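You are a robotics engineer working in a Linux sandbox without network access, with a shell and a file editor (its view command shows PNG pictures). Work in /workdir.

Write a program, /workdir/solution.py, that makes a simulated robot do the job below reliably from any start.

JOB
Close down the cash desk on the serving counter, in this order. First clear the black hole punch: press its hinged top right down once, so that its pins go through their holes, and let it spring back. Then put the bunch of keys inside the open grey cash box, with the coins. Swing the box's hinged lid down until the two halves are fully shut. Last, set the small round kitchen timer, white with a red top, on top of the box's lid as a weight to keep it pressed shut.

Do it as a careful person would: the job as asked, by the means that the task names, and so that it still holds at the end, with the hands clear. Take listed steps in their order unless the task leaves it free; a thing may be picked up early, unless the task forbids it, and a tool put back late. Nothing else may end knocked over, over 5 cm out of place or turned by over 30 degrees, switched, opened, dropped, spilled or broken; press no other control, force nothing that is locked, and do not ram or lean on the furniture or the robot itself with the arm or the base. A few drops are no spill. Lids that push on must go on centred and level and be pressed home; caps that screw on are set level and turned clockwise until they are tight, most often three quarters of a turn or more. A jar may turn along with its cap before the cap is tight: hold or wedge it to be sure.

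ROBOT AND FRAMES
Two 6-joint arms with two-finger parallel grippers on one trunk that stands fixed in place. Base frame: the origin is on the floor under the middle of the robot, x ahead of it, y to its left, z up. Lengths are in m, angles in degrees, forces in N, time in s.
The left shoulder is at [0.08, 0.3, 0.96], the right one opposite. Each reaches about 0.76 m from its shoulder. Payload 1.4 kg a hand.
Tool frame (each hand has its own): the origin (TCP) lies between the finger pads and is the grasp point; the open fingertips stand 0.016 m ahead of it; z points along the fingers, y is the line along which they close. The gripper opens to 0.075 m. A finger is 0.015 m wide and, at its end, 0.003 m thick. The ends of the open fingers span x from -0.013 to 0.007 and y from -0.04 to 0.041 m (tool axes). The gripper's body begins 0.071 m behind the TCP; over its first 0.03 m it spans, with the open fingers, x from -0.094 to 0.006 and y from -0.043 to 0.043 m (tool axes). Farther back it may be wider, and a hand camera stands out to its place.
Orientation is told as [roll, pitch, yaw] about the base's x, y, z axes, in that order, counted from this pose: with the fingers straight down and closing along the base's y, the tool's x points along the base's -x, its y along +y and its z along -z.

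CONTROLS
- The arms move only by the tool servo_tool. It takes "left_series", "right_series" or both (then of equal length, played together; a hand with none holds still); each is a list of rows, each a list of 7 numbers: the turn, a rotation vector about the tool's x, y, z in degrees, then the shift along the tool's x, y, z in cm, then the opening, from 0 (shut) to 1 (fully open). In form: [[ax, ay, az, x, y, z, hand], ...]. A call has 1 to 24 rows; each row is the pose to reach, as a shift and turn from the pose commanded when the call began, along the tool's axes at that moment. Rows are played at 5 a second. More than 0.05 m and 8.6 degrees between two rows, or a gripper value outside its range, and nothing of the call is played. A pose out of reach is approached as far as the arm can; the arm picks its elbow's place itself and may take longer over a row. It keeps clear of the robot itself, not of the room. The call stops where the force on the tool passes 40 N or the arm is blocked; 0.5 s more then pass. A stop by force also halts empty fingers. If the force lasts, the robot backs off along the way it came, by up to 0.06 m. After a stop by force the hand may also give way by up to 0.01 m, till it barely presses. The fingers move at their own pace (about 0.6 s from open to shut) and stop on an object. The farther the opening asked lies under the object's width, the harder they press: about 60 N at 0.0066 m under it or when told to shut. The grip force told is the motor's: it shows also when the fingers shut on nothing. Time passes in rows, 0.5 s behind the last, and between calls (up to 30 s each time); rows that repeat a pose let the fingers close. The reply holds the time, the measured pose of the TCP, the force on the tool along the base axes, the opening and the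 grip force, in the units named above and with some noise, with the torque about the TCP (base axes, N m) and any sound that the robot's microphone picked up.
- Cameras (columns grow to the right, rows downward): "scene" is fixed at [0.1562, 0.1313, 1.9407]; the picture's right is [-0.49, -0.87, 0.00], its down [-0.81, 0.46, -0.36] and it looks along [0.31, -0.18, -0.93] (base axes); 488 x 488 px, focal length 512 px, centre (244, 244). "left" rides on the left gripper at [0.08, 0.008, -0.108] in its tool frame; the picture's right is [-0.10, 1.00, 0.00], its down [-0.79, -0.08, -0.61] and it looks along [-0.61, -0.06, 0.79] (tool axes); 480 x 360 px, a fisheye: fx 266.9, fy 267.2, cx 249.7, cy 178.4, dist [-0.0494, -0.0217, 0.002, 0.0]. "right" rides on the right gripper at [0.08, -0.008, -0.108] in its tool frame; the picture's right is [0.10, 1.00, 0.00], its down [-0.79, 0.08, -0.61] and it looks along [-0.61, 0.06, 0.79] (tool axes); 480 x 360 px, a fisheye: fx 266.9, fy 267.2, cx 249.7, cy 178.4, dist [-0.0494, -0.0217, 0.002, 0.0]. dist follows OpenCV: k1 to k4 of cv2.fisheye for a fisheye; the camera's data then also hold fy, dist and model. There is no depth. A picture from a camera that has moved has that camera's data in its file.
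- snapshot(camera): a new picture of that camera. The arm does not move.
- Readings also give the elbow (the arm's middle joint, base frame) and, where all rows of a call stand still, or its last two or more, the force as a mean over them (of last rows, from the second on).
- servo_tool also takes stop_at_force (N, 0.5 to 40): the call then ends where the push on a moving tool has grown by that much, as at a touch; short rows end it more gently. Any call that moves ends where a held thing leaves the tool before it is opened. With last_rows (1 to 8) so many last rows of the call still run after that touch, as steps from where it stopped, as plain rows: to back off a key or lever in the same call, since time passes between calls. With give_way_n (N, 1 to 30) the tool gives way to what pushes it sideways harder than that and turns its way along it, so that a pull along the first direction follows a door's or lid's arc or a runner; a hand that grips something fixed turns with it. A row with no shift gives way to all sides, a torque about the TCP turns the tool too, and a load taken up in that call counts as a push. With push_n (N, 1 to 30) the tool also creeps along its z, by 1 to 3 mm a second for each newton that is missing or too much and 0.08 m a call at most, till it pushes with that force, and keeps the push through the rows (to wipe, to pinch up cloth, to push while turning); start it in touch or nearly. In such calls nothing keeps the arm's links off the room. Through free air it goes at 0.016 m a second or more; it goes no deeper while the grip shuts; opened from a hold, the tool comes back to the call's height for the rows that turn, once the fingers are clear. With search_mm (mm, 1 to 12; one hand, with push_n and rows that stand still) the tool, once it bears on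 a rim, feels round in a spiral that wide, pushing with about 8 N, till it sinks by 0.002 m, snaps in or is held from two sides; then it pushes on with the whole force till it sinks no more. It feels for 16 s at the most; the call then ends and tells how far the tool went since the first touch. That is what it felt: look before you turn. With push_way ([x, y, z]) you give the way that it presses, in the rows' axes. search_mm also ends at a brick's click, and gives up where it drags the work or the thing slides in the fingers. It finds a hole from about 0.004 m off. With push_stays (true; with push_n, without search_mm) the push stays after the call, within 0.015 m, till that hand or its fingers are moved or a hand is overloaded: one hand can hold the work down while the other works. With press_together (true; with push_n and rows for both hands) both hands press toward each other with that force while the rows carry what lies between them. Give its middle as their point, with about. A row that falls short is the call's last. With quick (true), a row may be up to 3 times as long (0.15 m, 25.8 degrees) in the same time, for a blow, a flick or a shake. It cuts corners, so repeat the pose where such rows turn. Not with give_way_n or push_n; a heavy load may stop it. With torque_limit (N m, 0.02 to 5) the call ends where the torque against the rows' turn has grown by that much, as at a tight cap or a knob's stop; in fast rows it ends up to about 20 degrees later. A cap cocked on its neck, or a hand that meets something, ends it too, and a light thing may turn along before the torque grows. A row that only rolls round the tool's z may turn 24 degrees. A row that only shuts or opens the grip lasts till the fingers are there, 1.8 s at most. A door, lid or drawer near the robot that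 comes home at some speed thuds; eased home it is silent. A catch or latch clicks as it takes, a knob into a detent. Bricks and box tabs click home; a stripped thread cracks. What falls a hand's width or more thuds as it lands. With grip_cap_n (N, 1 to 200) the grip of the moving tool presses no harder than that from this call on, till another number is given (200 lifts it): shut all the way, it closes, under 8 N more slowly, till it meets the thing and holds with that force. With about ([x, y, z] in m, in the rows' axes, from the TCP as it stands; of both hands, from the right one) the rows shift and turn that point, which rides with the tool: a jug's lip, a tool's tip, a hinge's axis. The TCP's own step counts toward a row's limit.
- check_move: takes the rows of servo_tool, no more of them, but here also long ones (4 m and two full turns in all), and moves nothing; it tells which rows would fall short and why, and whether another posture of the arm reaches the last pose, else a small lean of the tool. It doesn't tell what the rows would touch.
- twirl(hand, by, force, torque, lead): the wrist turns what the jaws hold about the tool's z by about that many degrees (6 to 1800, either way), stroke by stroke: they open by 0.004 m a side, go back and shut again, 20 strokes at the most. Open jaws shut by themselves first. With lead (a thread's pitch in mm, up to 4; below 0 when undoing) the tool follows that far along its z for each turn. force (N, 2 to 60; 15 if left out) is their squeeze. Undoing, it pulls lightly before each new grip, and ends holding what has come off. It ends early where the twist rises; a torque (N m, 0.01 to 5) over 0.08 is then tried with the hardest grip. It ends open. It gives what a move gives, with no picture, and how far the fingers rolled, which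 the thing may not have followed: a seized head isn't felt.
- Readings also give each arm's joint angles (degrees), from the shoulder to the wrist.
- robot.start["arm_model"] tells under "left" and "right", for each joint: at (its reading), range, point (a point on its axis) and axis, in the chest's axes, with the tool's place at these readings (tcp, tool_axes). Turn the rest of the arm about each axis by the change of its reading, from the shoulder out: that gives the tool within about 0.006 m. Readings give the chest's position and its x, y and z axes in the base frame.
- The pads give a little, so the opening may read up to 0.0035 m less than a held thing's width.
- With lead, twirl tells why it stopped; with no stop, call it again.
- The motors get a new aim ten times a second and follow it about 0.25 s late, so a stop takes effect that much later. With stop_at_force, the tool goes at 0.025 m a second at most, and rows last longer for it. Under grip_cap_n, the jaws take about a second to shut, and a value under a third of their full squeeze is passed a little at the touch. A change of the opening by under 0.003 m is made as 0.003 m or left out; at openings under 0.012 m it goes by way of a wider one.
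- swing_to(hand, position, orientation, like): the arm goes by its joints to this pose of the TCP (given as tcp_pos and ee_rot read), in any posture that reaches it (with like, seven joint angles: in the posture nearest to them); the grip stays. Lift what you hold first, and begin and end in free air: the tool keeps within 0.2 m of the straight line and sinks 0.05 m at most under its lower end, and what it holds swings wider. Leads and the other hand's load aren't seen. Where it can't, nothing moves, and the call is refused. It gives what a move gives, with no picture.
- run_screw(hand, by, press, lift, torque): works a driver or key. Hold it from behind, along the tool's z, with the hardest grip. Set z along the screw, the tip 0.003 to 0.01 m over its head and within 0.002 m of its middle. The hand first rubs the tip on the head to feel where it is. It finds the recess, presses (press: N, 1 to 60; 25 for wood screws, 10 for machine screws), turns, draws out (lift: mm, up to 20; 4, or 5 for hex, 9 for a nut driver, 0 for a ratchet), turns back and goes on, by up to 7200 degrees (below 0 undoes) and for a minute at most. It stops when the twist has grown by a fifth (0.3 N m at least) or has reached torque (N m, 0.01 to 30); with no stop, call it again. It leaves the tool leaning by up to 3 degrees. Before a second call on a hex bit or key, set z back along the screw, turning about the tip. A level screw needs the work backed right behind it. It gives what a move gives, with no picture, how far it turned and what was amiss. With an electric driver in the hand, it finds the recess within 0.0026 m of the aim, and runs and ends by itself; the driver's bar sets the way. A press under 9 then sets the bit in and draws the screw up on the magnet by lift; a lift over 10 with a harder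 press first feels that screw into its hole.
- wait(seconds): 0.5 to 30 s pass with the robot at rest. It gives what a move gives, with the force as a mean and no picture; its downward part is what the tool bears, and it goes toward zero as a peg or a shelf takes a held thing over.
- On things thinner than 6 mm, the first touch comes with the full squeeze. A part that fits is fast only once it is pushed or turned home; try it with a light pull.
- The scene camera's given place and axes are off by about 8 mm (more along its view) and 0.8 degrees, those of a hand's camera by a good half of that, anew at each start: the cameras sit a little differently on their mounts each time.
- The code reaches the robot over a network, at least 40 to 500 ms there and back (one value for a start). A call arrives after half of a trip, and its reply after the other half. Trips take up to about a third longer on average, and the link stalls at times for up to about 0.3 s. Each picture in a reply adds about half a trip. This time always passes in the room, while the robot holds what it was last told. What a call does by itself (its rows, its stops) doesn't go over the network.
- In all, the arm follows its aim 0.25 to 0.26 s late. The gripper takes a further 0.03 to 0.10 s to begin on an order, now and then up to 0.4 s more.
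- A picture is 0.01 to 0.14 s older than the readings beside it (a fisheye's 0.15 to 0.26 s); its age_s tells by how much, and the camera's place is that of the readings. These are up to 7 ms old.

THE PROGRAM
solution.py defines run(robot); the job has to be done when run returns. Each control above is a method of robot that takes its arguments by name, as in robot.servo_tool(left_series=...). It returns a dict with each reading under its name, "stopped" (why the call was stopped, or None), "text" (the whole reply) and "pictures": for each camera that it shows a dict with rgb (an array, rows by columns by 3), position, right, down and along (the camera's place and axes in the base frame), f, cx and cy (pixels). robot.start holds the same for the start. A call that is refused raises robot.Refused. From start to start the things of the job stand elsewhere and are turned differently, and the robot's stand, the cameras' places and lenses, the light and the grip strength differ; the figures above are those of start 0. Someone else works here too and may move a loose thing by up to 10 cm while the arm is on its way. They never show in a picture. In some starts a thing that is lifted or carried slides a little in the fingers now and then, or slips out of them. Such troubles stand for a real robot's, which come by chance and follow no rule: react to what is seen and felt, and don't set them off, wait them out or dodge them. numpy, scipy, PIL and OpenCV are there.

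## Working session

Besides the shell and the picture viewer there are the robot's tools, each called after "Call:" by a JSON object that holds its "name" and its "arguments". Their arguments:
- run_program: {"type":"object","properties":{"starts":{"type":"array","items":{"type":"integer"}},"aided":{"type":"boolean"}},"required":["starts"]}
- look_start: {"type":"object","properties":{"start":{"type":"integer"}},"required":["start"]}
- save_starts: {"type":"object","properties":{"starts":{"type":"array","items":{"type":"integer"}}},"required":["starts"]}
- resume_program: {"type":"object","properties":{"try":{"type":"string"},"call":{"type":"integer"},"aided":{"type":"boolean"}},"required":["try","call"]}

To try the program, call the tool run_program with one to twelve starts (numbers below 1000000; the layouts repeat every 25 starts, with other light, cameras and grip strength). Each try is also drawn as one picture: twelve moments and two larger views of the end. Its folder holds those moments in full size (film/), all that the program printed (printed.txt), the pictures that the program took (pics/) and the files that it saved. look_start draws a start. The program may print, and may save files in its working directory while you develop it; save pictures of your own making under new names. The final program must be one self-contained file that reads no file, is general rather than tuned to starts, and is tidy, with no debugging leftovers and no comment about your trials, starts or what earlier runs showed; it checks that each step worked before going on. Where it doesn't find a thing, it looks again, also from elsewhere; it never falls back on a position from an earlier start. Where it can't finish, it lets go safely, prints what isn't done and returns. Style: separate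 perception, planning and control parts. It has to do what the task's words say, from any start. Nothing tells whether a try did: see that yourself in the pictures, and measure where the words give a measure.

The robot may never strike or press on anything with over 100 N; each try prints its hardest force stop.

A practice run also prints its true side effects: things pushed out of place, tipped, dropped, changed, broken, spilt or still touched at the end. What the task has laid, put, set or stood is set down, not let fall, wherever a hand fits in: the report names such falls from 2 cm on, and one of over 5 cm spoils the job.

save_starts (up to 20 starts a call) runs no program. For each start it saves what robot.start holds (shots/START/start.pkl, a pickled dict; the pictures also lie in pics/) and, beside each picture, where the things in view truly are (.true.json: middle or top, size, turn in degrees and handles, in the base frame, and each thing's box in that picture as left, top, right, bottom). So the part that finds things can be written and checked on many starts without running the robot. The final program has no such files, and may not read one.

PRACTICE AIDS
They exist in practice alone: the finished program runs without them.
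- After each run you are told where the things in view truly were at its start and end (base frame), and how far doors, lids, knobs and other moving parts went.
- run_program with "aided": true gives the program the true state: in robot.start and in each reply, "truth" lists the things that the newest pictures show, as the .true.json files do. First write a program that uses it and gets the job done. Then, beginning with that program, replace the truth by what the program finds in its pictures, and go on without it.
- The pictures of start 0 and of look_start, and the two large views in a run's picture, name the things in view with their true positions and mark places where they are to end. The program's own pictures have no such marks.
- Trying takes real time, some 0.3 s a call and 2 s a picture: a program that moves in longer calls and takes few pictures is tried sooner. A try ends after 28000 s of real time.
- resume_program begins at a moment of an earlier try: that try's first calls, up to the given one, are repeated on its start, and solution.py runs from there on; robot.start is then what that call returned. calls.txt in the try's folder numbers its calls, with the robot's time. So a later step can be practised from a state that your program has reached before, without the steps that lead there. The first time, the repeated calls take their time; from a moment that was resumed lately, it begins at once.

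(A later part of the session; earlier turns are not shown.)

```bash
cd /workdir; cat src/e_planning.py src/e_z_calibrate.py src/f_plans.py
```

```text
# ======================================================================================
# Planning
# ======================================================================================

SIDES = {"left": 1.0, "right": -1.0}
SHOULDER_OUT, UPPER_ARM, FOREARM, WRIST_LINK = 0.02, 0.26395, 0.25224, 0.074
ELBOW_OFFSET = 13.76
WRIST_IN_TOOL = np.array([-0.0425, 0.0, -0.1667])
JOINT_RANGE = np.array([[-100, 100], [-60, 118], [ELBOW_OFFSET + 12, 172], [-88, 88], [-88, 88], [-118, 118]])
JOINT_LEVERS = np.array([0.45, 0.4, 0.35, 0.25, 0.18, 0.1]) * np.pi / 180

# Balls that cover the hand behind its fingers: x, y, z in the tool frame and radius.
HAND_BALLS = np.array([(x, y, -0.085, 0.021) for x in (-0.08, -0.056, -0.032, -0.008) for y in (-0.03, 0.0, 0.03)]
                      + [(-0.0425, 0.0, z, 0.036) for z in (-0.115, -0.145)]
                      + [(x, 0.0, -0.125, 0.015) for x in (0.0, 0.02, 0.04, 0.06)]
                      + [(0.09, y, -0.114, 0.022) for y in (-0.008, 0.008)])
ARM_RADII = np.array([0.04] * 7 + [0.037] * 2 + [0.035] * 2)


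def finger_points(width):
    """Points along the fingers' edges, by finger (+y first), from the tips on."""
    corners = np.array([finger_corners(side, width) for side in (1, -1)])
    levels = [a + t * (b - a) for a, b in zip(corners.swapaxes(0, 1), corners.swapaxes(0, 1)[1:]) for t in (0, 1 / 3, 2 / 3)]
    return np.concatenate(levels + [corners[:, -1]], axis=1)


@dataclass
class Block:
    """An obstacle: a box with rounded upright edges, or only the wall round it."""
    pose: Pose
    half: tuple
    radius: float = 0.0
    hollow: bool = False
    doubt: float = 0.0

    def distance(self, points):
        x, y, z = np.moveaxis(np.abs((points - self.pose.p) @ self.pose.R) - self.half, -1, 0)
        across = corner_distance(x + self.radius, y + self.radius) - self.radius
        return corner_distance(np.abs(across + 0.003) - 0.003 if self.hollow else across, z) - self.doubt


def corner_distance(a, b):
    return np.hypot(np.maximum(a, 0), np.maximum(b, 0)) + np.minimum(np.maximum(a, b), 0)


def slab(xs, ys, zs):
    bounds = np.array([xs, ys, zs], float)
    return Block(Pose(bounds.mean(1), np.eye(3)), np.diff(bounds)[:, 0] / 2)


def upright_block(pose, half, height, radius=0.011, hollow=False):
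    return Block(pose @ standing(0, 0, height / 2), (*half, height / 2), radius, hollow)


class ArmModel:
    """An arm's kinematics and body, with what is known of the error of its readings."""

    def __init__(self, hand, joint_error=np.zeros(6), shift=np.zeros(3)):
        self.hand = hand
        self.joint_error = joint_error
        self.base = np.array([0.06, 0.3 * SIDES[hand], 0.96]) + shift

    def true(self, read):
        return self.pose(ArmModel(self.hand).joints(read))

    def read(self, true):
        return ArmModel(self.hand).pose(self.joints(true))

    def bearing(self, point):
        return np.degrees(np.arctan2(point[..., 1] - self.base[1], point[..., 0] - self.base[0]))

    def joints(self, pose):
        wrist = pose.at(WRIST_IN_TOOL)
        pan = self.bearing(wrist)
        m = turn(2, -pan) @ pose.R @ FINGERS_DOWN
        pitch = np.arctan2(m[..., 0, 2], m[..., 2, 2]) + np.pi
        out = np.linalg.norm((wrist - self.base)[..., :2], axis=-1) - SHOULDER_OUT - WRIST_LINK * np.sin(pitch)
        up = wrist[..., 2] - self.base[2] - WRIST_LINK * np.cos(pitch)
        bend = np.arccos(np.clip((out ** 2 + up ** 2 - UPPER_ARM ** 2 - FOREARM ** 2) / (2 * UPPER_ARM * FOREARM), -1, 1))
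        lift = np.arctan2(out, up) - np.arctan2(FOREARM * np.sin(bend), UPPER_ARM + FOREARM * np.cos(bend))
        elbow = bend + np.radians(ELBOW_OFFSET)
        return np.degrees(np.stack([np.radians(pan), lift, elbow, pitch - lift - elbow, np.arcsin(np.clip(-m[..., 1, 2], -1, 1)),
                                    np.arctan2(m[..., 1, 0], m[..., 1, 1])], -1)) - self.joint_error

    def slack(self, pose):
        """By how many degrees the joints stay inside their ranges; below zero out of reach."""
        joints = self.joints(pose)
        return np.minimum(joints - JOINT_RANGE[:, 0], JOINT_RANGE[:, 1] - joints).min(-1)

    def _links(self, joints):
        pan, lift, elbow, pitch, yaw, roll = np.moveaxis(joints + self.joint_error, -1, 0)
        upper, fore, last = (turn(2, pan) @ turn(1, a) for a in (lift, lift + elbow - ELBOW_OFFSET, lift + elbow + pitch))
        middle = self.base + SHOULDER_OUT * turn(2, pan)[..., 0] + UPPER_ARM * upper[..., 2]
        wrist = middle + FOREARM * fore[..., 2] + WRIST_LINK * last[..., 2]
        axes = last @ FINGERS_DOWN @ turn(0, yaw) @ turn(2, roll) @ FINGERS_DOWN
        balls = [middle + t * FOREARM * fore[..., 2] for t in np.linspace(0, 1, 7)]
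        balls += [wrist - t * last[..., 2] for t in (0.037, 0.0)] + [wrist - t * last[..., 0] for t in (0.03, 0.06)]
        return Pose(wrist - axes @ WRIST_IN_TOOL, axes), np.stack(balls, -2)

    def pose(self, joints):
        return self._links(joints)[0]

    def balls(self, pose):
        """Centres and radii of balls that cover forearm and hand, less the fingers."""
        centres = np.concatenate([pose.apply(HAND_BALLS[:, :3]), self._links(self.joints(pose))[1]], -2)
        return centres, np.r_[HAND_BALLS[:, 3], ARM_RADII]

    def clearance(self, pose, width, blocks, touchable=(), load=None):
        """The least gap between arm and obstacles. The fingers and their load may meet what is `touchable`."""
        body, radii = self.balls(pose)
        ends = finger_points(width).reshape(-1, 3)
        ends = pose.apply(ends if load is None else np.vstack([ends, load]))
        gaps = [(block.distance(body) - radii).min(-1) for block in (*blocks, *touchable)]
        return np.min(gaps + [block.distance(ends).min(-1) for block in blocks], axis=0)


@dataclass
class Desk:
    """Where the things of the job are believed to be. All that lies behind them counts as taken."""
    box: Pose = None
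    lid: float = LID_OPEN
    punch: Pose = None
    timer: Pose = None
    keys: Pose = None
    back: float = 0.5
    doubt: float = 0.0

    def extend(self):
        """Move the back of the free room behind every thing that has been seen."""
        shapes = ((self.box, np.vstack([part.points for part in box_parts(self.lid)[0]])), (self.punch, PUNCH_BASE.points),
                  (self.timer, TIMER.points), (self.keys, circle(0.04, 0.0)))
        self.back = max([self.back] + [pose.apply(points)[:, 0].max() + 0.03 for pose, points in shapes if pose is not None])

    def over_box(self, pose, inset):
        """Whether a thing's middle is at least `inset` inside the box's outline."""
        return pose is not None and bool(np.all(np.abs(self.box.inverse().at(pose.p)[:2]) < BOX_HALF - inset))

    def lid_block(self, angle):
        return upright_block(self.box @ lid_pose(angle), BOX_HALF, LID_THICK)

    def _named(self):
        lid = self.box @ lid_pose(self.lid)
        blocks = {
            "counter": slab((0.0, 2), (-2, 2), (0, COUNTER_Z)),
            "back": slab((self.back, 2), (-2, 2), (0, 2)),
            "robot": slab((-1, 0.14), (-0.1, 0.1), (0, 2)),
            "walls": upright_block(self.box, BOX_HALF, BOX_RIM_Z, hollow=True),
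            "lid": self.lid_block(self.lid),
            "handle": upright_block(lid, HANDLE_HALF, LID_THICK + 0.011, 0.004),
        }
        if self.punch is not None:
            blocks["punch"] = upright_block(self.punch, (0.051, 0.0545), 0.074)
        if self.timer is not None:
            blocks["timer"] = upright_block(self.timer, (TIMER_RADIUS,) * 2, TIMER_HEIGHT, TIMER_RADIUS)
        return blocks

    def blocks(self, *without):
        return [block for name, block in self._named().items() if name not in without]

    def in_transit(self):
        """Obstacles on a long way: there the hand also keeps above small things, wherever they are."""
        return [replace(block, doubt=self.doubt) for block in self.blocks()] + [slab((0.0, 2), (-2, 2), (0, COUNTER_Z + 0.055))]

    def only(self, *names):
        return [block for name, block in self._named().items() if name in names]


def joint_path(corners, count):
    """`count` joint vectors along each leg between the corners (batch, corner, joint)."""
    t = np.linspace(0, 1, count + 1)[1:, None]
    legs = corners[..., :-1, None, :] + t * np.diff(corners, axis=-2)[..., None, :]
    return legs.reshape(*corners.shape[:-2], -1, 6)


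def plan_route(arm, start, goal, width, blocks, load=None):
    """Joint corners of a way through free air, or None. Near its ends it may be as tight as they are.

    A load is carried lower, and not out over the counter's front edge.
    """
    wanted, front = (0.03, -1.0) if load is None else (0.02, min(start.p[0], goal.p[0]) - 0.015)
    ends = stack([start, goal])
    first, last = arm.joints(ends)
    gap_first, gap_last = arm.clearance(ends, width, blocks, load=load)

    def shortfall(corners):
        poses = arm.pose(joint_path(corners, 20))
        allowed = np.minimum(gap_first + 0.25 * np.linalg.norm(poses.p - start.p, axis=-1),
                             gap_last + 0.25 * np.linalg.norm(poses.p - goal.p, axis=-1))
        lacking = np.minimum(allowed - 0.003, wanted) - arm.clearance(poses, width, blocks, load=load)
        return np.maximum(lacking, front - poses.p[..., 0]).max(-1)

    direct = np.array([first, last])
    if shortfall(direct) <= 0:
        return direct
    for vias in (1, 2, 2, 3, 3):
        count = 1500
        share = np.sort(RNG.uniform(-0.1, 1.1, (count, vias, 1)), axis=1).clip(0, 1)
        middle = first + share * (last - first) + RNG.normal(size=(count, vias, 6)) * [12, 14, 14, 20, 15, 20] * RNG.uniform(0.3, 1.5, (count, 1, 1))
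        middle = (middle + [0, -8, -4, 0, 0, 0]).clip(JOINT_RANGE[:, 0] + 3, JOINT_RANGE[:, 1] - 3)
        corners = np.concatenate([np.tile(first, (count, 1, 1)), middle, np.tile(last, (count, 1, 1))], axis=1)
        corners = corners[arm.clearance(arm.pose(middle), width, blocks, load=load).min(1) > wanted]
        corners = corners[np.argsort(np.linalg.norm(np.diff(corners, axis=1) * JOINT_LEVERS, axis=-1).sum(1))]
        for batch in np.array_split(corners, 1 + len(corners) // 40):
            free = np.flatnonzero(shortfall(batch) <= 0) if len(batch) else []
            if len(free):
                return batch[free[0]]
    return None


def calibrate(looks, box):
    """Each arm's errors and the box's true place, from looks (hand, joint readings, tool pose in the box's frame)."""
    usual = np.array([1.0, 2.0, 2.0, 3.5, 2.0, 2.5, 0.008, 0.008, 0.006])

    def unpack(x):
        errors = x[3:].reshape(2, 9) * usual
        models = {hand: ArmModel(hand, e[:6], e[6:]) for hand, e in zip(SIDES, errors)}
        return models, standing(*(box.p[:2] + 0.015 * x[:2]), COUNTER_Z, box.yaw + x[2])

    def misfit(x):
        models, place = unpack(x)
        pairs = [(models[hand].pose(joints), place @ tool) for hand, joints, tool in looks]
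        return np.concatenate([x] + [np.r_[(a.p - b.p) / 0.003, to_rotvec(a.R @ b.R.T) / 0.6] for a, b in pairs])

    solution = least_squares(misfit, np.zeros(21), loss="soft_l1", f_scale=2.0)
    return *unpack(solution.x), np.abs(solution.fun[21:]).max()


KEY_OPENING = 0.068
KEY_RELEASE = 0.058
KEY_LEAN = 3.0
TIMER_BESIDE = 0.042
LID_BITE = 0.016
# Frames on the lid's free edges: x along the edge, y inward, z out of the lid's top.
LID_EDGES = ([standing(side * BOX_HALF[0], v, 0, 90 * side) for side in (1, -1) for v in (-0.058, -0.03)]
             + [standing(u, -BOX_HALF[1], 0) for u in (-0.095, -0.055, 0.055, 0.095)])


@dataclass
class Plan:
    """Tool poses for one hand, from the approach on, and what they cost (infinite: no plan)."""
    hand: str = None
    poses: Pose = None
    cost: float = np.inf


def cheapest(plans):
    return min(plans, key=lambda plan: plan.cost, default=Plan())


def shortage(value, ample, tight, least):
    """A cost that is 0 from `ample` on, has risen to 4 at `tight` and is infinite below `least`."""
    return np.where(value < least, np.inf, 4 * (np.maximum(ample - value, 0) / (ample - tight)) ** 2)


def path_costs(arm, paths, cost, width, blocks, touchable=(), load=None, gap=0.005, only_best=False):
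    """Add to the cost of each path (candidate, pose) what it lacks in reach and in room."""
    bound = cost + shortage(arm.slack(paths).min(1), 7.0, 1.0, 0.5)
    order = np.argsort(bound)[:np.isfinite(bound).sum()]
    total = np.full(len(bound), np.inf)
    for first in range(0, len(order), 200):
        part = order[first:first + 200]
        if only_best and bound[part[0]] >= total.min():
            break
        room = arm.clearance(paths[part], width, blocks, touchable, load).min(1)
        total[part] = bound[part] + shortage(room, gap + 0.015, gap, gap - 0.007)
    return total


def best_path(arm, paths, *arguments, **options):
    cost = path_costs(arm, paths, *arguments, only_best=True, **options)
    return Plan(arm.hand, paths[cost.argmin()], cost.min())


def with_sequel(plans, sequel):
    """The plan that is cheapest together with what has to follow it."""
    best = Plan()
    for plan in sorted(plans, key=lambda plan: plan.cost):
        if plan.cost < best.cost:
            best = cheapest([best, replace(plan, cost=plan.cost + sequel(plan).cost)])
    return best


def resting_on(pose, points, level):
    """The poses moved up or down till the lowest of these tool points is at `level`."""
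    return pose.shifted((level - pose.apply(points)[..., 2].min(-1))[..., None] * UP)


def share_in_view(desk, poses, points):
    """Which share of the points a hand's camera sees below its fingers and past the lid."""
    x, y, z = np.moveaxis(poses.inverse().apply(points) - CAMERA_IN_TOOL, -1, 0)
    lid = (desk.box @ lid_pose(desk.lid)).inverse()
    eye, ends = lid.apply(poses.at(CAMERA_IN_TOOL))[:, None], lid.apply(points)
    crossing = ends + (eye - ends) * ends[:, 2:] / (ends[:, 2:] - eye[..., 2:])
    hidden = (eye[..., 2] * ends[:, 2] < -1e-6) & np.all(np.abs(crossing[..., :2]) < BOX_HALF + 0.005, axis=-1)
    return np.mean((x < 0) & (-x < 0.75 * z) & (np.abs(y) < z) & ~hidden, axis=1)


def plan_views(arm, desk, points, distances, count):
    """Poses, unlike each other, from which the hand's camera sees these points."""
    tries, middle = 30000, points.mean(0)
    axes = pointing(arm.bearing(middle) + RNG.uniform(-75, 75, tries), RNG.uniform(0, 65, tries), RNG.uniform(-100, 100, tries))
    ahead = RNG.uniform([-0.04, -0.1, distances[0]], [0.04, 0.1, distances[1]], (tries, 3))
    poses = Pose(middle - (axes @ ahead[..., None])[..., 0], axes)
    poses = poses[arm.slack(poses) > 3]
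    share = share_in_view(desk, poses, points)
    cost = shortage(share, 0.95, 0.65, 0.4) + (np.abs(arm.joints(poses)[:, 4:]).sum(1) / 110) ** 2
    cost = path_costs(arm, poses[:, None], cost, FULL_OPENING, desk.in_transit(), gap=0.025)
    joints, chosen, novelty = arm.joints(poses), [], 0.0
    while len(chosen) < count and np.isfinite(cost.min()):
        chosen.append(np.argmin(cost - novelty))
        novelty = np.linalg.norm(joints[:, None] - joints[chosen], axis=-1).min(1).clip(0, 70) / 20
        cost[chosen[-1]] = np.inf
    return [poses[i] for i in chosen]


def plan_press(arm, desk, point, stroke, *pressed):
    """Shut fingers that look at `point`, touch it and push it by `stroke`."""
    swing, tilt, roll = combinations(np.arange(-40, 41, 10.0), np.arange(0, 61, 3.0), np.arange(-90, 91, 30.0))
    axes = pointing(arm.bearing(point) + swing, tilt, roll)
    touch = resting_on(Pose(point - axes @ TIP, axes), finger_points(0.0).reshape(-1, 3), point[2])
    paths = stack([touch.backed(0.04).shifted(0.01 * UP), touch.shifted(0.015 * UP), touch, touch.shifted(stroke)], 1)
    cost = tilt / 15 + (swing / 25) ** 2 + np.abs(roll) / 30
    return best_path(arm, paths, cost, 0.0, desk.blocks(*pressed), desk.only(*pressed))


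def plan_punch_press(arm, desk):
    button = desk.punch.at(PUNCH_BUTTON)
    return plan_press(arm, desk, button, (desk.punch @ lever_pose(PUNCH_STROKE)).at(PUNCH_BUTTON) - button, "punch")


def plan_lid_press(arm, desk):
    spots = (desk.box @ lid_pose(0.0)).apply(np.array([(u, -0.05, LID_THICK) for u in (0.0, -0.04, 0.04)]))
    plans = [plan_press(arm, desk, spot, -0.002 * UP, "lid", "walls") for spot in spots]
    return cheapest(replace(plan, cost=plan.cost + extra) for plan, extra in zip(plans, (0, 1, 1)))


def plan_key_drop(arm, desk, keys_in_tool):
    """Lower the held keys onto the floor of the box, about as level as they lay."""
    u, v, heading, pitch, lean, slant = combinations(
        np.arange(-0.066, 0.07, 0.022), np.arange(-0.024, 0.025, 0.016), np.arange(-180, 180, 12.0),
        (-12, 0, 12), (-8, 0, 8), (0.0, 0.7))
    axes = turn(2, heading) @ keys_in_tool.R.T @ turn(1, pitch) @ turn(0, lean)
    load = keys_in_tool.apply(KEY_OUTLINE)
    down = Pose(desk.box.apply(np.c_[u, v, 0 * u]) - axes @ keys_in_tool.p, axes)
    down = resting_on(down, load, desk.box.p[2] + COIN_TOP_Z + 0.002)
    way = UP - slant[:, None] * axes[..., 2] * [1, 1, 0] / np.maximum(np.abs(axes[:, 2, 2:]), 0.5)
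    paths = stack([down.shifted(height * way) for height in (0.07, 0.035, 0.0)], 1)
    cost = (u / 0.08) ** 2 + (v / 0.05) ** 2 + (pitch / 12) ** 2 + (lean / 8) ** 2
    return best_path(arm, paths, cost, KEY_RELEASE, desk.blocks("counter"), desk.only("counter"), load)


def plan_key_grasp(arm, desk):
    """Fingertips either side of the keys' heads, such that the hand fits the box too.

    The hand leans so that the finger beside the lowest head is the one that slides on the counter.
    """
    twist, flip, lean = combinations(np.arange(-40, 41, 10.0), (0, 180), (-1, 0, 2, 4))
    plans = []
    for tilt in np.arange(-40, 51, 5.0):
        axes = pointing(desk.keys.yaw + twist + flip, tilt + 0 * twist, lean=(KEY_LEAN + lean) * np.cos(np.radians(flip)))
        lowest = TIP + [np.clip(0.0007 + 0.00015 * tilt, -0.004, 0.0055), 0, 0]
        grasp = Pose(desk.keys.at(KEY_HEADS) - axes @ lowest, axes)
        grasp = resting_on(grasp, finger_points(KEY_HEADS_WIDTH)[:, :4].reshape(-1, 3), desk.keys.p[2])
        cost = (twist / 18) ** 2 + abs(tilt - 5) / 25 + (lean / 1.5) ** 2
        paths = stack([grasp.backed(0.06), grasp.backed(0.03), grasp], 1)
        plans.append(best_path(arm, paths, cost, KEY_OPENING, desk.blocks("counter"), desk.only("counter")))
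    return with_sequel(plans, lambda plan: plan_key_drop(arm, desk, plan.poses[-1].inverse() @ desk.keys))


def plan_timer_drop(arm, desk, timer_in_tool):
    """Stand the held timer on the shut lid, beside the handle, and draw the fingers back."""
    u, v, heading = combinations(np.arange(-0.07, 0.071, 0.01), (-TIMER_BESIDE, TIMER_BESIDE), np.arange(-180, 180, 7.5))
    spots = (desk.box @ lid_pose(0.0)).apply(np.c_[u, v, np.full(len(u), LID_THICK)])
    down = Pose(spots, turn(2, heading)) @ timer_in_tool.inverse()
    paths = stack([down.shifted(0.03 * UP), down, down.backed(0.04), down.backed(0.075)], 1)
    return best_path(arm, paths, (u / 0.02) ** 2 + 2.0 * (v > 0), FULL_OPENING, desk.blocks("lid", "walls", "timer"), desk.only("lid", "walls"))


def plan_timer_grasp(arm, desk):
    """A grasp round the timer's steel base with which it can also be stood on the lid."""
    swing = np.arange(-72, 73, 4.0)
    plans = []
    for tilt, height in zip(*combinations(np.arange(15, 56, 2.5), (0.025, 0.03, 0.035))):
        axes = pointing(arm.bearing(desk.timer.p) + swing, tilt + 0 * swing)
        grasp = Pose(np.tile(desk.timer.p + height * UP, (len(swing), 1)), axes)
        paths = stack([grasp.backed(0.075), grasp.backed(0.04), grasp, grasp.shifted(0.015 * UP)], 1)
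        cost = (swing / 50) ** 2 + tilt / 60 + ((height - 0.025) / 0.008) ** 2
        plans.append(best_path(arm, paths, cost, FULL_OPENING, desk.blocks("counter", "timer"), desk.only("counter", "timer")))
    return with_sequel(plans, lambda plan: plan_timer_drop(arm, desk, plan.poses[2].inverse() @ desk.timer))


def lid_forks(edge, axes, pushing):
    """Tool poses with the open fingers round this edge of the lid, and the play that they leave it.

    `pushing` runs from 1 (the upper finger lies on the lid) to 0 (the lid lies on the lower one).
    """
    local = finger_points(FULL_OPENING) @ (axes.swapaxes(1, 2) @ edge.R)[:, None]
    order = np.argsort(local[:, :, :4, 2].mean(2), axis=1)
    lower, upper = (local[np.arange(len(local)), order[:, i]] for i in (0, 1))
    inward = LID_BITE - np.minimum(lower[:, :4, 1].mean(1), upper[:, :4, 1].mean(1) + 0.03 * (pushing == 0))
    roof = np.where(upper[..., 1] + inward[:, None] > -0.004, upper[..., 2], 1).min(1)
    floor = np.where(lower[..., 1] + inward[:, None] > -0.004, lower[..., 2], -1).max(1)
    play = roof - floor - LID_THICK
    rise = -floor - pushing * np.minimum(play, 0.06)
    return Pose(edge.apply(np.c_[0 * rise, inward, rise]), axes), play


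def plan_lid_lead(arm, desk, edge, last):
    """Fork one edge of the lid, lead it down to the angle `last` and slide out from under it."""
    swing, tilt, roll = combinations(np.arange(-75, 76, 12.5), np.arange(20, 96, 12.5), np.arange(-120, 121, 15.0))
    axes = pointing(arm.bearing(desk.box.p) + swing, tilt, roll)
    angles = np.linspace(desk.lid, last, 2 + int(abs(desk.lid - last) / 7.5))
    layers, total = [], 0.0
    for angle in angles:
        frame = desk.box @ lid_pose(angle) @ edge
        poses, play = lid_forks(frame, axes, np.clip((angle - 50) / 25, 0, 1) if layers else 0.5)
        outside = poses.shifted(-0.035 * unit(frame.R[:, 1] * [1, 1, 0]))
        paths = stack([poses.backed(0.06)] * (not layers) + [poses] + [outside, outside.backed(0.03)] * int(angle == last), 1)
        cost = path_costs(arm, paths, shortage(play, 0.03, 0.014, 0.012), FULL_OPENING, desk.blocks("lid", "handle"),
                          [desk.lid_block(angle)], gap=0.008)
        usable = np.isfinite(cost)
        if not usable.any():
            return Plan()
        joints, came_from = arm.joints(poses[usable]), np.zeros(usable.sum(), int)
        if layers:
            steps = np.linalg.norm(joints[:, None] - layers[-1][1], axis=-1)
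            ways = total + np.where(steps < 40, (steps / 20) ** 2, np.inf)
            came_from, total = ways.argmin(1), ways.min(1)
        total = total + cost[usable]
        layers.append((paths[usable], joints, came_from))
    chain, index = [], total.argmin()
    for paths, _, came_from in layers[::-1]:
        chain, index = list(paths[index]) + chain, came_from[index]
    return Plan(arm.hand, stack(chain), total.min())


def plan_lid_swing(arm, desk):
    """The best way to ease the lid down; the farther it is led, the better."""
    best = Plan()
    for last, extra in ((11.0, 0.0), (16.0, 6.0), (28.0, 25.0), (50.0, 60.0)):
        if extra < best.cost:
            plan = cheapest(plan_lid_lead(arm, desk, edge, last) for edge in LID_EDGES)
            best = cheapest([best, replace(plan, cost=plan.cost + extra)])
    return best
```

```bash
cd /workdir; cat src/g_arm.py src/h_job.py
```

```text
# ======================================================================================
# Control
# ======================================================================================

class Trouble(Exception):
    """A step cannot go on as planned."""


class Arm:
    """Moves one arm and keeps its last readings."""

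    def __init__(self, robot, hand):
        self.robot, self.hand = robot, hand
        self.model = ArmModel(hand)
        self.reply = robot.start
        self.aim = self.reading
        self.opening = FULL_OPENING
        first_view = View(robot.start["pictures"][hand])
        self.told_mount = self.reading.inverse() @ first_view.pose
        self.mount = find_mount(first_view, self.reading, self.width)
        self.heard = ""

    @property
    def reading(self):
        axes = Rotation.from_euler("xyz", self.reply[f"{self.hand}_ee_rot"], degrees=True).as_matrix()
        return Pose(np.array(self.reply[f"{self.hand}_tcp_pos"]), axes @ FINGERS_DOWN)

    @property
    def pose(self):
        return self.model.true(self.reading)

    @property
    def width(self):
        return self.reply[f"{self.hand}_width"]

    @property
    def force(self):
        return np.array(self.reply[f"{self.hand}_contact_force"])

    @property
    def holding(self):
        return self.opening == 0.0 and self.width > 0.008

    def play(self, aims, opening=None, **options):
        """Command these poses, row by row; tells whether all rows ran."""
        if opening is not None:
            self.opening = opening
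        for first in range(0, len(aims), 24):
            part = aims[first:first + 24]
            steps = [self.aim.inverse() @ aim for aim in part]
            rows = [[*to_rotvec(s.R).tolist(), *(100 * s.p).tolist(), float(self.opening / FULL_OPENING)] for s in steps]
            self.reply = self.robot.servo_tool(**{f"{self.hand}_series": rows}, **options)
            self.heard += "".join(line for line in self.reply["text"].splitlines() if line.startswith("heard"))
            self.aim = self.reading if self.reply["stopped"] else part[-1]
            if self.reply["stopped"]:
                return False
        return True

    def follow(self, poses, step=0.008, opening=None, rest=1):
        """Go through these true poses on straight lines."""
        aims = [self.aim]
        for pose in poses:
            aims += between(aims[-1], self.model.read(pose), step, min(600 * step, 7.5))
        if not self.play(aims[1:] + aims[-1:] * rest, opening):
            raise Trouble(f"the {self.hand} arm was stopped: {self.reply['stopped']}")

    def travel(self, goal, blocks, opening=None, load=None):
        """Go to `goal` through free air."""
        corners = plan_route(self.model, self.pose, goal, max(self.width, opening or 0.0), blocks, load)
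        if corners is None:
            raise Trouble(f"the {self.hand} arm has no free way")
        for leg in zip(corners, corners[1:]):
            count = 1 + int(np.linalg.norm((leg[1] - leg[0]) * JOINT_LEVERS) / 0.02 + np.abs(leg[1] - leg[0]).max() / 20)
            self.follow(self.model.pose(joint_path(np.array(leg), count)), 0.028, opening)

    def settle(self, goal, tolerance=0.002):
        """Take out what friction in the joints leaves between the tool and its goal."""
        for _ in range(3):
            miss, swing = goal.p - self.pose.p, to_rotvec(goal.R @ self.pose.R.T)
            if np.linalg.norm(miss) < tolerance and np.linalg.norm(swing) < 1.0:
                break
            self.play(between(self.aim, Pose(self.aim.p + 0.7 * miss, from_rotvec(0.7 * swing) @ self.aim.R), 0.008, 3.0))

    def slide(self, goal):
        """Make a short, straight move to `goal`, and stop short rather than force it."""
        while True:
            miss = goal.p - self.pose.p
            shift = miss * min(1.0, 0.025 / (np.linalg.norm(miss) + 1e-9))
            before = self.pose.p
            ran = self.play(between(self.aim, Pose(self.aim.p + shift, goal.R @ self.pose.R.T @ self.aim.R), 0.007, 3.0))
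            if not ran or np.linalg.norm(before + shift - self.pose.p) > 0.014:
                raise Trouble(f"the {self.hand} hand met something on its way")
            if np.linalg.norm(miss) <= 0.025:
                return

    def sink(self, goal, depth, enough, step=0.004, slope=np.zeros(3)):
        """Go down in small steps over `goal`, at most to `depth` below it, till enough(lag, below) holds.

        `lag` is how far the tool has stayed behind its command, `below` how far it is under the goal.
        """
        first = self.pose.p[2] - self.aim.p[2]
        for _ in range(40):
            below = goal.p[2] - self.pose.p[2]
            lag = self.pose.p[2] - self.aim.p[2] - first
            log("    sink", f"below {1000 * below:.1f} lag {1000 * lag:.1f}", self.force, 1000 * (goal.p + slope * max(below, 0) - self.pose.p)[:2])
            if enough(lag, below):
                return True
            if below >= depth:
                return False
            aside = (goal.p + slope * max(below, 0) - self.pose.p) * [0.4, 0.4, 0]
            if not self.play(between(self.aim, self.aim.shifted(aside - step * UP), 0.004, 3.0)):
                return False
        return False

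    def touch_down(self, goal, depth):
        """Come down onto a surface that is expected at `goal`; tells whether it was felt."""
        self.slide(goal.shifted(0.011 * UP))
        self.settle(goal.shifted(0.01 * UP))
        return self.sink(goal, depth, lambda lag, below: lag > 0.006, 0.005)

    def grip(self, force):
        """Shut the fingers gently, then squeeze."""
        self.play([self.aim] * 6, 0.0, grip_cap_n=7)
        self.play([self.aim] * 2, 0.0, grip_cap_n=force)

    def release(self, opening):
        self.play([self.aim] * 3, opening, grip_cap_n=200)

    def view(self):
        """A new picture of the hand's camera, with its own fingers masked."""
        view = View(self.robot.snapshot(camera=self.hand)["pictures"][self.hand])
        tool = self.model.true(view.pose @ self.told_mount.inverse())
        view.pose = tool @ self.mount
        view.cover([solid.moved(tool) for solid in hand_solids(self.width)], 4)
        return view, tool


class Job:
    """The four steps, each with its looks and its checks."""
    SURE = {"box": 0.38, "punch": 0.25, "timer": 0.3, "keys": 0.27}

    def __init__(self, robot):
        self.robot = robot
        self.arms = {hand: Arm(robot, hand) for hand in SIDES}
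        self.desk = Desk()
        self.scene_fix = standing(0, 0, 0)
        self.picked_at = None

    # ---- Looking ---------------------------------------------------------------------

    def scene_view(self):
        view = View(self.robot.snapshot(camera="scene")["pictures"]["scene"])
        view.pose = self.scene_fix @ view.pose
        for arm in self.arms.values():
            view.cover([solid.moved(arm.pose) for solid in hand_solids(arm.width)], 3)
            view.cover_balls(*arm.model.balls(arm.pose))
        return view

    def note(self, name, sighting, level=COUNTER_Z):
        """Believe a sighting if it is good enough; gives the pose as it was seen, or None."""
        log("  see", name, 1000 * sighting.pose.p, f"{sighting.pose.yaw:.1f} match {sighting.match:.2f} share {sighting.share:.2f}")
        if sighting.merit < self.SURE[name]:
            return None
        setattr(self.desk, name, upright(sighting.pose, level))
        self.desk.extend()
        return sighting.pose

    def hide_box(self, view):
        view.cover([part.moved(self.desk.box) for part in box_parts(self.desk.lid)[0]], 1)

    def survey(self):
        """Find the things from above, with both arms out of the way."""
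        self.park()
        view, desk = self.scene_view(), self.desk
        edges, first = colour_edges(view), desk.box is None
        box, lid = find_box(view, edges, desk.box)
        if self.note("box", box) is None:
            raise Trouble("the cash box is not seen")
        desk.lid, desk.punch, desk.timer, desk.keys = lid, None, None, None
        log("  lid", lid)
        if first:
            self.scene_fix = desk.box @ box.pose.inverse()
            view.pose = self.scene_fix @ view.pose
        if lid == 0.0:
            name, level, inside = "timer", COUNTER_Z + LID_TOP_Z, find_timer(view, COUNTER_Z + LID_TOP_Z)
        else:
            name, level, inside = "keys", COUNTER_Z + BOX_FLOOR_Z, find_keys(view, edges, COUNTER_Z + BOX_FLOOR_Z)
        self.hide_box(view)
        self.note("punch", find_punch(view))
        self.note("timer", find_timer(view, COUNTER_Z))
        if lid > 0.0:
            self.note("keys", find_keys(view, edges, COUNTER_Z))
        if getattr(desk, name) is None and desk.over_box(inside.pose, 0.0):
            self.note(name, inside, level)

    def calibrate(self):
        """Look at the box from several sides with each hand, and learn how the arms misread their poses."""
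        desk, looks = self.desk, []
        rims = np.vstack([sample_line(rim, 0.04, True)[0] for rim in box_parts(desk.lid)[1][:2]])
        box = desk.box
        desk.doubt = 0.015
        for hand, arm in self.arms.items():
            good = 0
            for pose in plan_views(arm.model, desk, desk.box.apply(rims), (0.08, 0.22), 6):
                arm.travel(pose, desk.in_transit())
                view, tool = arm.view()
                spread = [1.5] * 3 + [0.005] * 3 if good else [2.5] * 3 + [0.012] * 3
                seen = track_box(view, colour_edges(view), box, desk.lid, spread, tool.p, starts=3)
                look = (hand, arm.model.joints(tool), seen.pose.inverse() @ tool)
                models, place, misfit = calibrate(looks + [look], desk.box)
                log("  cal", hand, f"match {seen.match:.2f} share {seen.share:.2f} misfit {misfit:.1f}", 1000 * place.p[:2], models[hand].joint_error)
                if seen.merit > 0.4 and misfit < 4.5:
                    looks.append(look)
                    arm.model, box, good = models[hand], place, good + 1
                if good == 3:
                    break
            self.park()
            if good < 2:
                raise Trouble(f"the {hand} camera does not find the box where it was")
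        models, box, _ = calibrate(looks, desk.box)
        for hand, arm in self.arms.items():
            arm.model = models[hand]
        correction = box @ desk.box.inverse()
        self.scene_fix = correction @ self.scene_fix
        self.desk = Desk(box, desk.lid, *(None if pose is None else correction @ pose for pose in (desk.punch, desk.timer, desk.keys)))
        self.desk.extend()

    def look_at(self, arm, name, level=COUNTER_Z, doubt=0.006):
        """Look at a thing with a hand's camera; gives its pose as this arm has it, or None."""
        view, tool = arm.view()
        known = getattr(self.desk, name)
        if name == "box":
            spread = [0.7, 0.7, 1.2, 0.005, 0.005, 0.005]
            return self.note(name, track_box(view, colour_edges(view), known, self.desk.lid, spread, tool.p, starts=2))
        self.hide_box(view)
        if name == "punch":
            return self.note(name, track_punch(view, known))
        if name == "timer":
            return self.note(name, find_timer(view, level, doubt))
        return self.note(name, find_keys(view, colour_edges(view), level, doubt))

    def search_for(self, name):
        """Look for a thing that the scene camera misses, all round the box."""
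        for side in (-1, 1) if name == "keys" else (1, -1):
            arm = self.arms["left" if side > 0 else "right"]
            self.park(but=arm)
            for across in (0.24, 0.36):
                patch = circle(0.08, 0.0, 8) + [0.52, self.desk.box.p[1] + side * across, COUNTER_Z]
                for pose in plan_views(arm.model, self.desk, patch, (0.12, 0.2), 2):
                    arm.travel(pose, self.desk.in_transit(), FULL_OPENING)
                    if self.look_at(arm, name) is not None:
                        return
        raise Trouble(f"the {name} cannot be found")

    # ---- Moving ----------------------------------------------------------------------

    def park(self, but=None):
        for hand, arm in self.arms.items():
            rest = Pose(np.array([0.23, 0.42 * SIDES[hand], 1.02]), pointing(20 * SIDES[hand], 15))
            if arm is but or apart(arm.pose, rest)[0] < 0.04:
                continue
            if self.desk.box is None:
                arm.follow([arm.pose.shifted([-0.02, 0, 0.04]), rest], 0.025)
            else:
                arm.travel(rest, self.desk.in_transit(), FULL_OPENING)

    def close_in(self, name, planner, opening):
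        """Bring a hand to the first pose of the best plan for a thing, and fit the plan to what the hand sees.

        Gives the arm, the thing's pose as seen and the plan's poses in the thing's frame.
        """
        if getattr(self.desk, name) is None:
            self.search_for(name)
        for allowed in (0.005, 0.008, 0.012, 0.016, 0.016):
            plan = cheapest(planner(arm.model, self.desk) for arm in self.arms.values())
            if plan.poses is None:
                raise Trouble(f"no hand can get at the {name}")
            arm, believed = self.arms[plan.hand], getattr(self.desk, name)
            log("  plan", name, plan.hand, f"cost {plan.cost:.1f}", arm.model.joints(plan.poses[-1]))
            self.park(but=arm)
            arm.travel(plan.poses[0], self.desk.in_transit(), opening)
            seen = self.look_at(arm, name)
            if seen is None:
                raise Trouble(f"the {name} is not where it was")
            shift, swing = apart(getattr(self.desk, name), believed)
            if shift < allowed and swing < 6:
                return arm, seen, believed.inverse() @ plan.poses
        raise Trouble(f"the {name} keeps changing its place")

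    def carry_to_box(self, arm, plan, load):
        """Take the held thing to the plan's first pose; gives the plan's poses fitted to the box as seen from there."""
        if not arm.holding:
            raise Trouble("the fingers have lost their load")
        if plan.poses is None:
            raise Trouble("there is no room to set the load down")
        arm.travel(plan.poses[0], self.desk.in_transit(), load=load)
        believed = self.desk.box
        seen = self.look_at(arm, "box")
        if seen is None or apart(seen, believed)[0] > 0.025:
            raise Trouble("the cash box is not where it was")
        if not arm.holding:
            raise Trouble("the fingers have lost their load")
        return seen @ believed.inverse() @ plan.poses

    def recover(self):
        """Put back what a hand still holds, draw both hands clear and look at the desk again."""
        for arm in self.arms.values():
            if arm.holding and self.picked_at is not None:
                arm.travel(self.picked_at.shifted(0.03 * UP), self.desk.in_transit(), load=cuboid((-0.03, 0.03), (-0.03, 0.03), (0.02,)))
                arm.touch_down(self.picked_at, 0.015)
                arm.release(min(arm.width + 0.012, FULL_OPENING))
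            if arm.pose.p[0] > 0.33:
                arm.play(between(arm.aim, arm.reading.shifted(0.003 * UP).backed(0.04), 0.008, 3.0))
        self.survey()

    # ---- The steps -------------------------------------------------------------------

    def get_ready(self):
        self.survey()
        self.calibrate()
        if self.desk.timer is None:
            self.search_for("timer")

    def clear_punch(self):
        arm, punch, poses = self.close_in("punch", plan_punch_press, 0.0)
        above, over, touch, pressed = punch @ poses
        arm.slide(over)
        arm.settle(over)
        stroke = pressed.p - touch.p
        arm.sink(touch, 0.04, lambda lag, below: arm.force[2] > 32, 0.009, stroke / -stroke[2])
        arm.view()
        arm.follow([over, above], 0.008)

    def straddle_keys(self, arm, keys, grasp):
        """Set the open fingers down either side of the keys' heads; gives the keys' pose."""
        for _ in range(4):
            arm.slide((keys @ grasp).shifted(0.018 * UP))
            keys = self.look_at(arm, "keys", keys.p[2], 0.002)
            if keys is None or apart(arm.pose, keys @ grasp)[0] > 0.035:
                raise Trouble("the keys have moved")
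            if not arm.touch_down(keys @ grasp, 0.014):
                raise Trouble("the fingers do not find the counter")
            keys = self.look_at(arm, "keys", arm.pose.p[2] - grasp.p[2], 0.001)
            if keys is None:
                raise Trouble("the keys have moved")
            miss = keys.inverse().at(arm.pose.at(TIP)) - grasp.at(TIP)
            log("  straddle", 1000 * miss, apart(arm.pose, keys @ grasp)[1])
            if abs(miss[0]) < 0.0025 and abs(miss[1]) < 0.006:
                break
            arm.follow([arm.pose.shifted(0.012 * UP)])
        return keys

    def stow_keys(self):
        if self.desk.over_box(self.desk.keys, 0.015):
            return
        arm, keys, (above, _, grasp) = self.close_in("keys", plan_key_grasp, KEY_OPENING)
        keys = self.straddle_keys(arm, keys, grasp)
        self.picked_at = arm.pose
        arm.grip(35)
        log("  grip", arm.width)
        if abs(arm.width - KEY_HEADS_WIDTH) > 0.005:
            arm.release(KEY_OPENING)
            raise Trouble("the fingers missed the keys' heads")
        keys_in_tool = self.picked_at.inverse() @ keys
        keys_in_tool.p[1] -= keys_in_tool.at(KEY_HEADS)[1]
        arm.follow([arm.pose.shifted(0.015 * UP), keys @ above])
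        plan = plan_key_drop(arm.model, self.desk, keys_in_tool)
        over, _, down = self.carry_to_box(arm, plan, keys_in_tool.apply(KEY_OUTLINE))
        arm.slide(down.shifted(0.01 * unit(over.p - down.p)))
        arm.sink(down, 0.003, lambda lag, below: lag > 0.006, 0.005)
        log("  release", arm.width)
        arm.release(arm.width + 0.01)
        arm.follow([down.shifted(0.01 * unit(over.p - down.p)), over])
        view, _ = arm.view()
        level = COUNTER_Z + COIN_TOP_Z
        laid = self.note("keys", find_keys(view, colour_edges(view), level, 0.004), level)
        if not self.desk.over_box(laid, 0.015):
            raise Trouble("the keys are not seen in the box")

    def swing_lid(self):
        if self.desk.lid == 0.0:
            return
        arm, box, poses = self.close_in("box", plan_lid_swing, FULL_OPENING)
        poses = box @ poses
        arm.slide(poses[1])
        arm.view()
        for i in range(2, len(poses.p), 4):
            arm.follow(poses[i:i + 4], 0.008, rest=0)
            log("   lid", 1000 * (poses[i:i + 4][-1].p - arm.pose.p), arm.force, arm.heard)
            arm.view()
        self.desk.lid = 0.0
        self.survey()
        if self.desk.lid > 0.0:
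            raise Trouble("the lid has stayed up")

    def latch_lid(self):
        arm, box, poses = self.close_in("box", plan_lid_press, 0.0)
        above, over, touch, _ = box @ poses
        arm.slide(over)
        arm.sink(touch, 0.03, lambda lag, below: lag > 0.03, 0.008)
        log("  pressed", arm.heard)
        arm.follow([over, above])

    def weight_lid(self):
        if self.desk.over_box(self.desk.timer, 0.02):
            return
        arm, timer, (_, _, grasp, _) = self.close_in("timer", plan_timer_grasp, FULL_OPENING)
        for back in (0.048, 0.0):
            goal = (timer @ grasp).backed(back)
            arm.slide(goal)
            arm.settle(goal, 0.003)
            timer = self.look_at(arm, "timer", timer.p[2], 0.003)
            if timer is None or apart(timer @ grasp.backed(back), goal)[0] > 0.012:
                raise Trouble("the timer has moved")
        self.picked_at = arm.pose
        arm.grip(30)
        log("  grip", arm.width, 1000 * ((timer @ grasp).p - arm.pose.p))
        timer_in_tool = self.picked_at.inverse() @ timer
        timer_in_tool.p[1] = 0.0
        self.desk.timer = None
        arm.follow([arm.pose.shifted(0.03 * UP)])
        arm.view()
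        plan = plan_timer_drop(arm.model, self.desk, timer_in_tool)
        over, down, _, clear = self.carry_to_box(arm, plan, timer_in_tool.apply(TIMER.points[::3]))
        if not arm.touch_down(down, 0.015):
            raise Trouble("the timer does not find the lid")
        arm.view()
        arm.release(FULL_OPENING)
        self.desk.timer = upright(arm.pose @ timer_in_tool)
        arm.follow([arm.pose.shifted(0.002 * UP), clear])
        self.survey()
        if not self.desk.over_box(self.desk.timer, 0.02):
            raise Trouble("the timer is not seen on the lid")


def attempt(job, step, tries=2):
    """Carry out a step, getting clear and looking again after each trouble; tells whether it was done."""
    for remaining in range(tries, -1, -1):
        try:
            if remaining < tries:
                job.recover()
            if remaining:
                step()
                return True
        except (Trouble, job.robot.Refused) as trouble:
            print(f"{step.__name__}: {trouble}")
            log("  TROUBLE", trouble)
    return False


def run(robot):
    job = Job(robot)
    watch(job)
    steps = ((job.get_ready, "finding the things"), (job.clear_punch, "clearing the punch"),
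             (job.stow_keys, "putting the keys in the box"), (job.swing_lid, "swinging the lid down"),
             (job.latch_lid, "pressing the lid home"), (job.weight_lid, "setting the timer on the lid"))
    try:
        for index, (step, _) in enumerate(steps):
            log("  STEP", step.__name__)
            if not attempt(job, step):
                print("Not done: " + "; ".join(name for _, name in steps[index:]) + ".")
                return
        print("The cash desk is closed down.")
    finally:
        dump(job)
```

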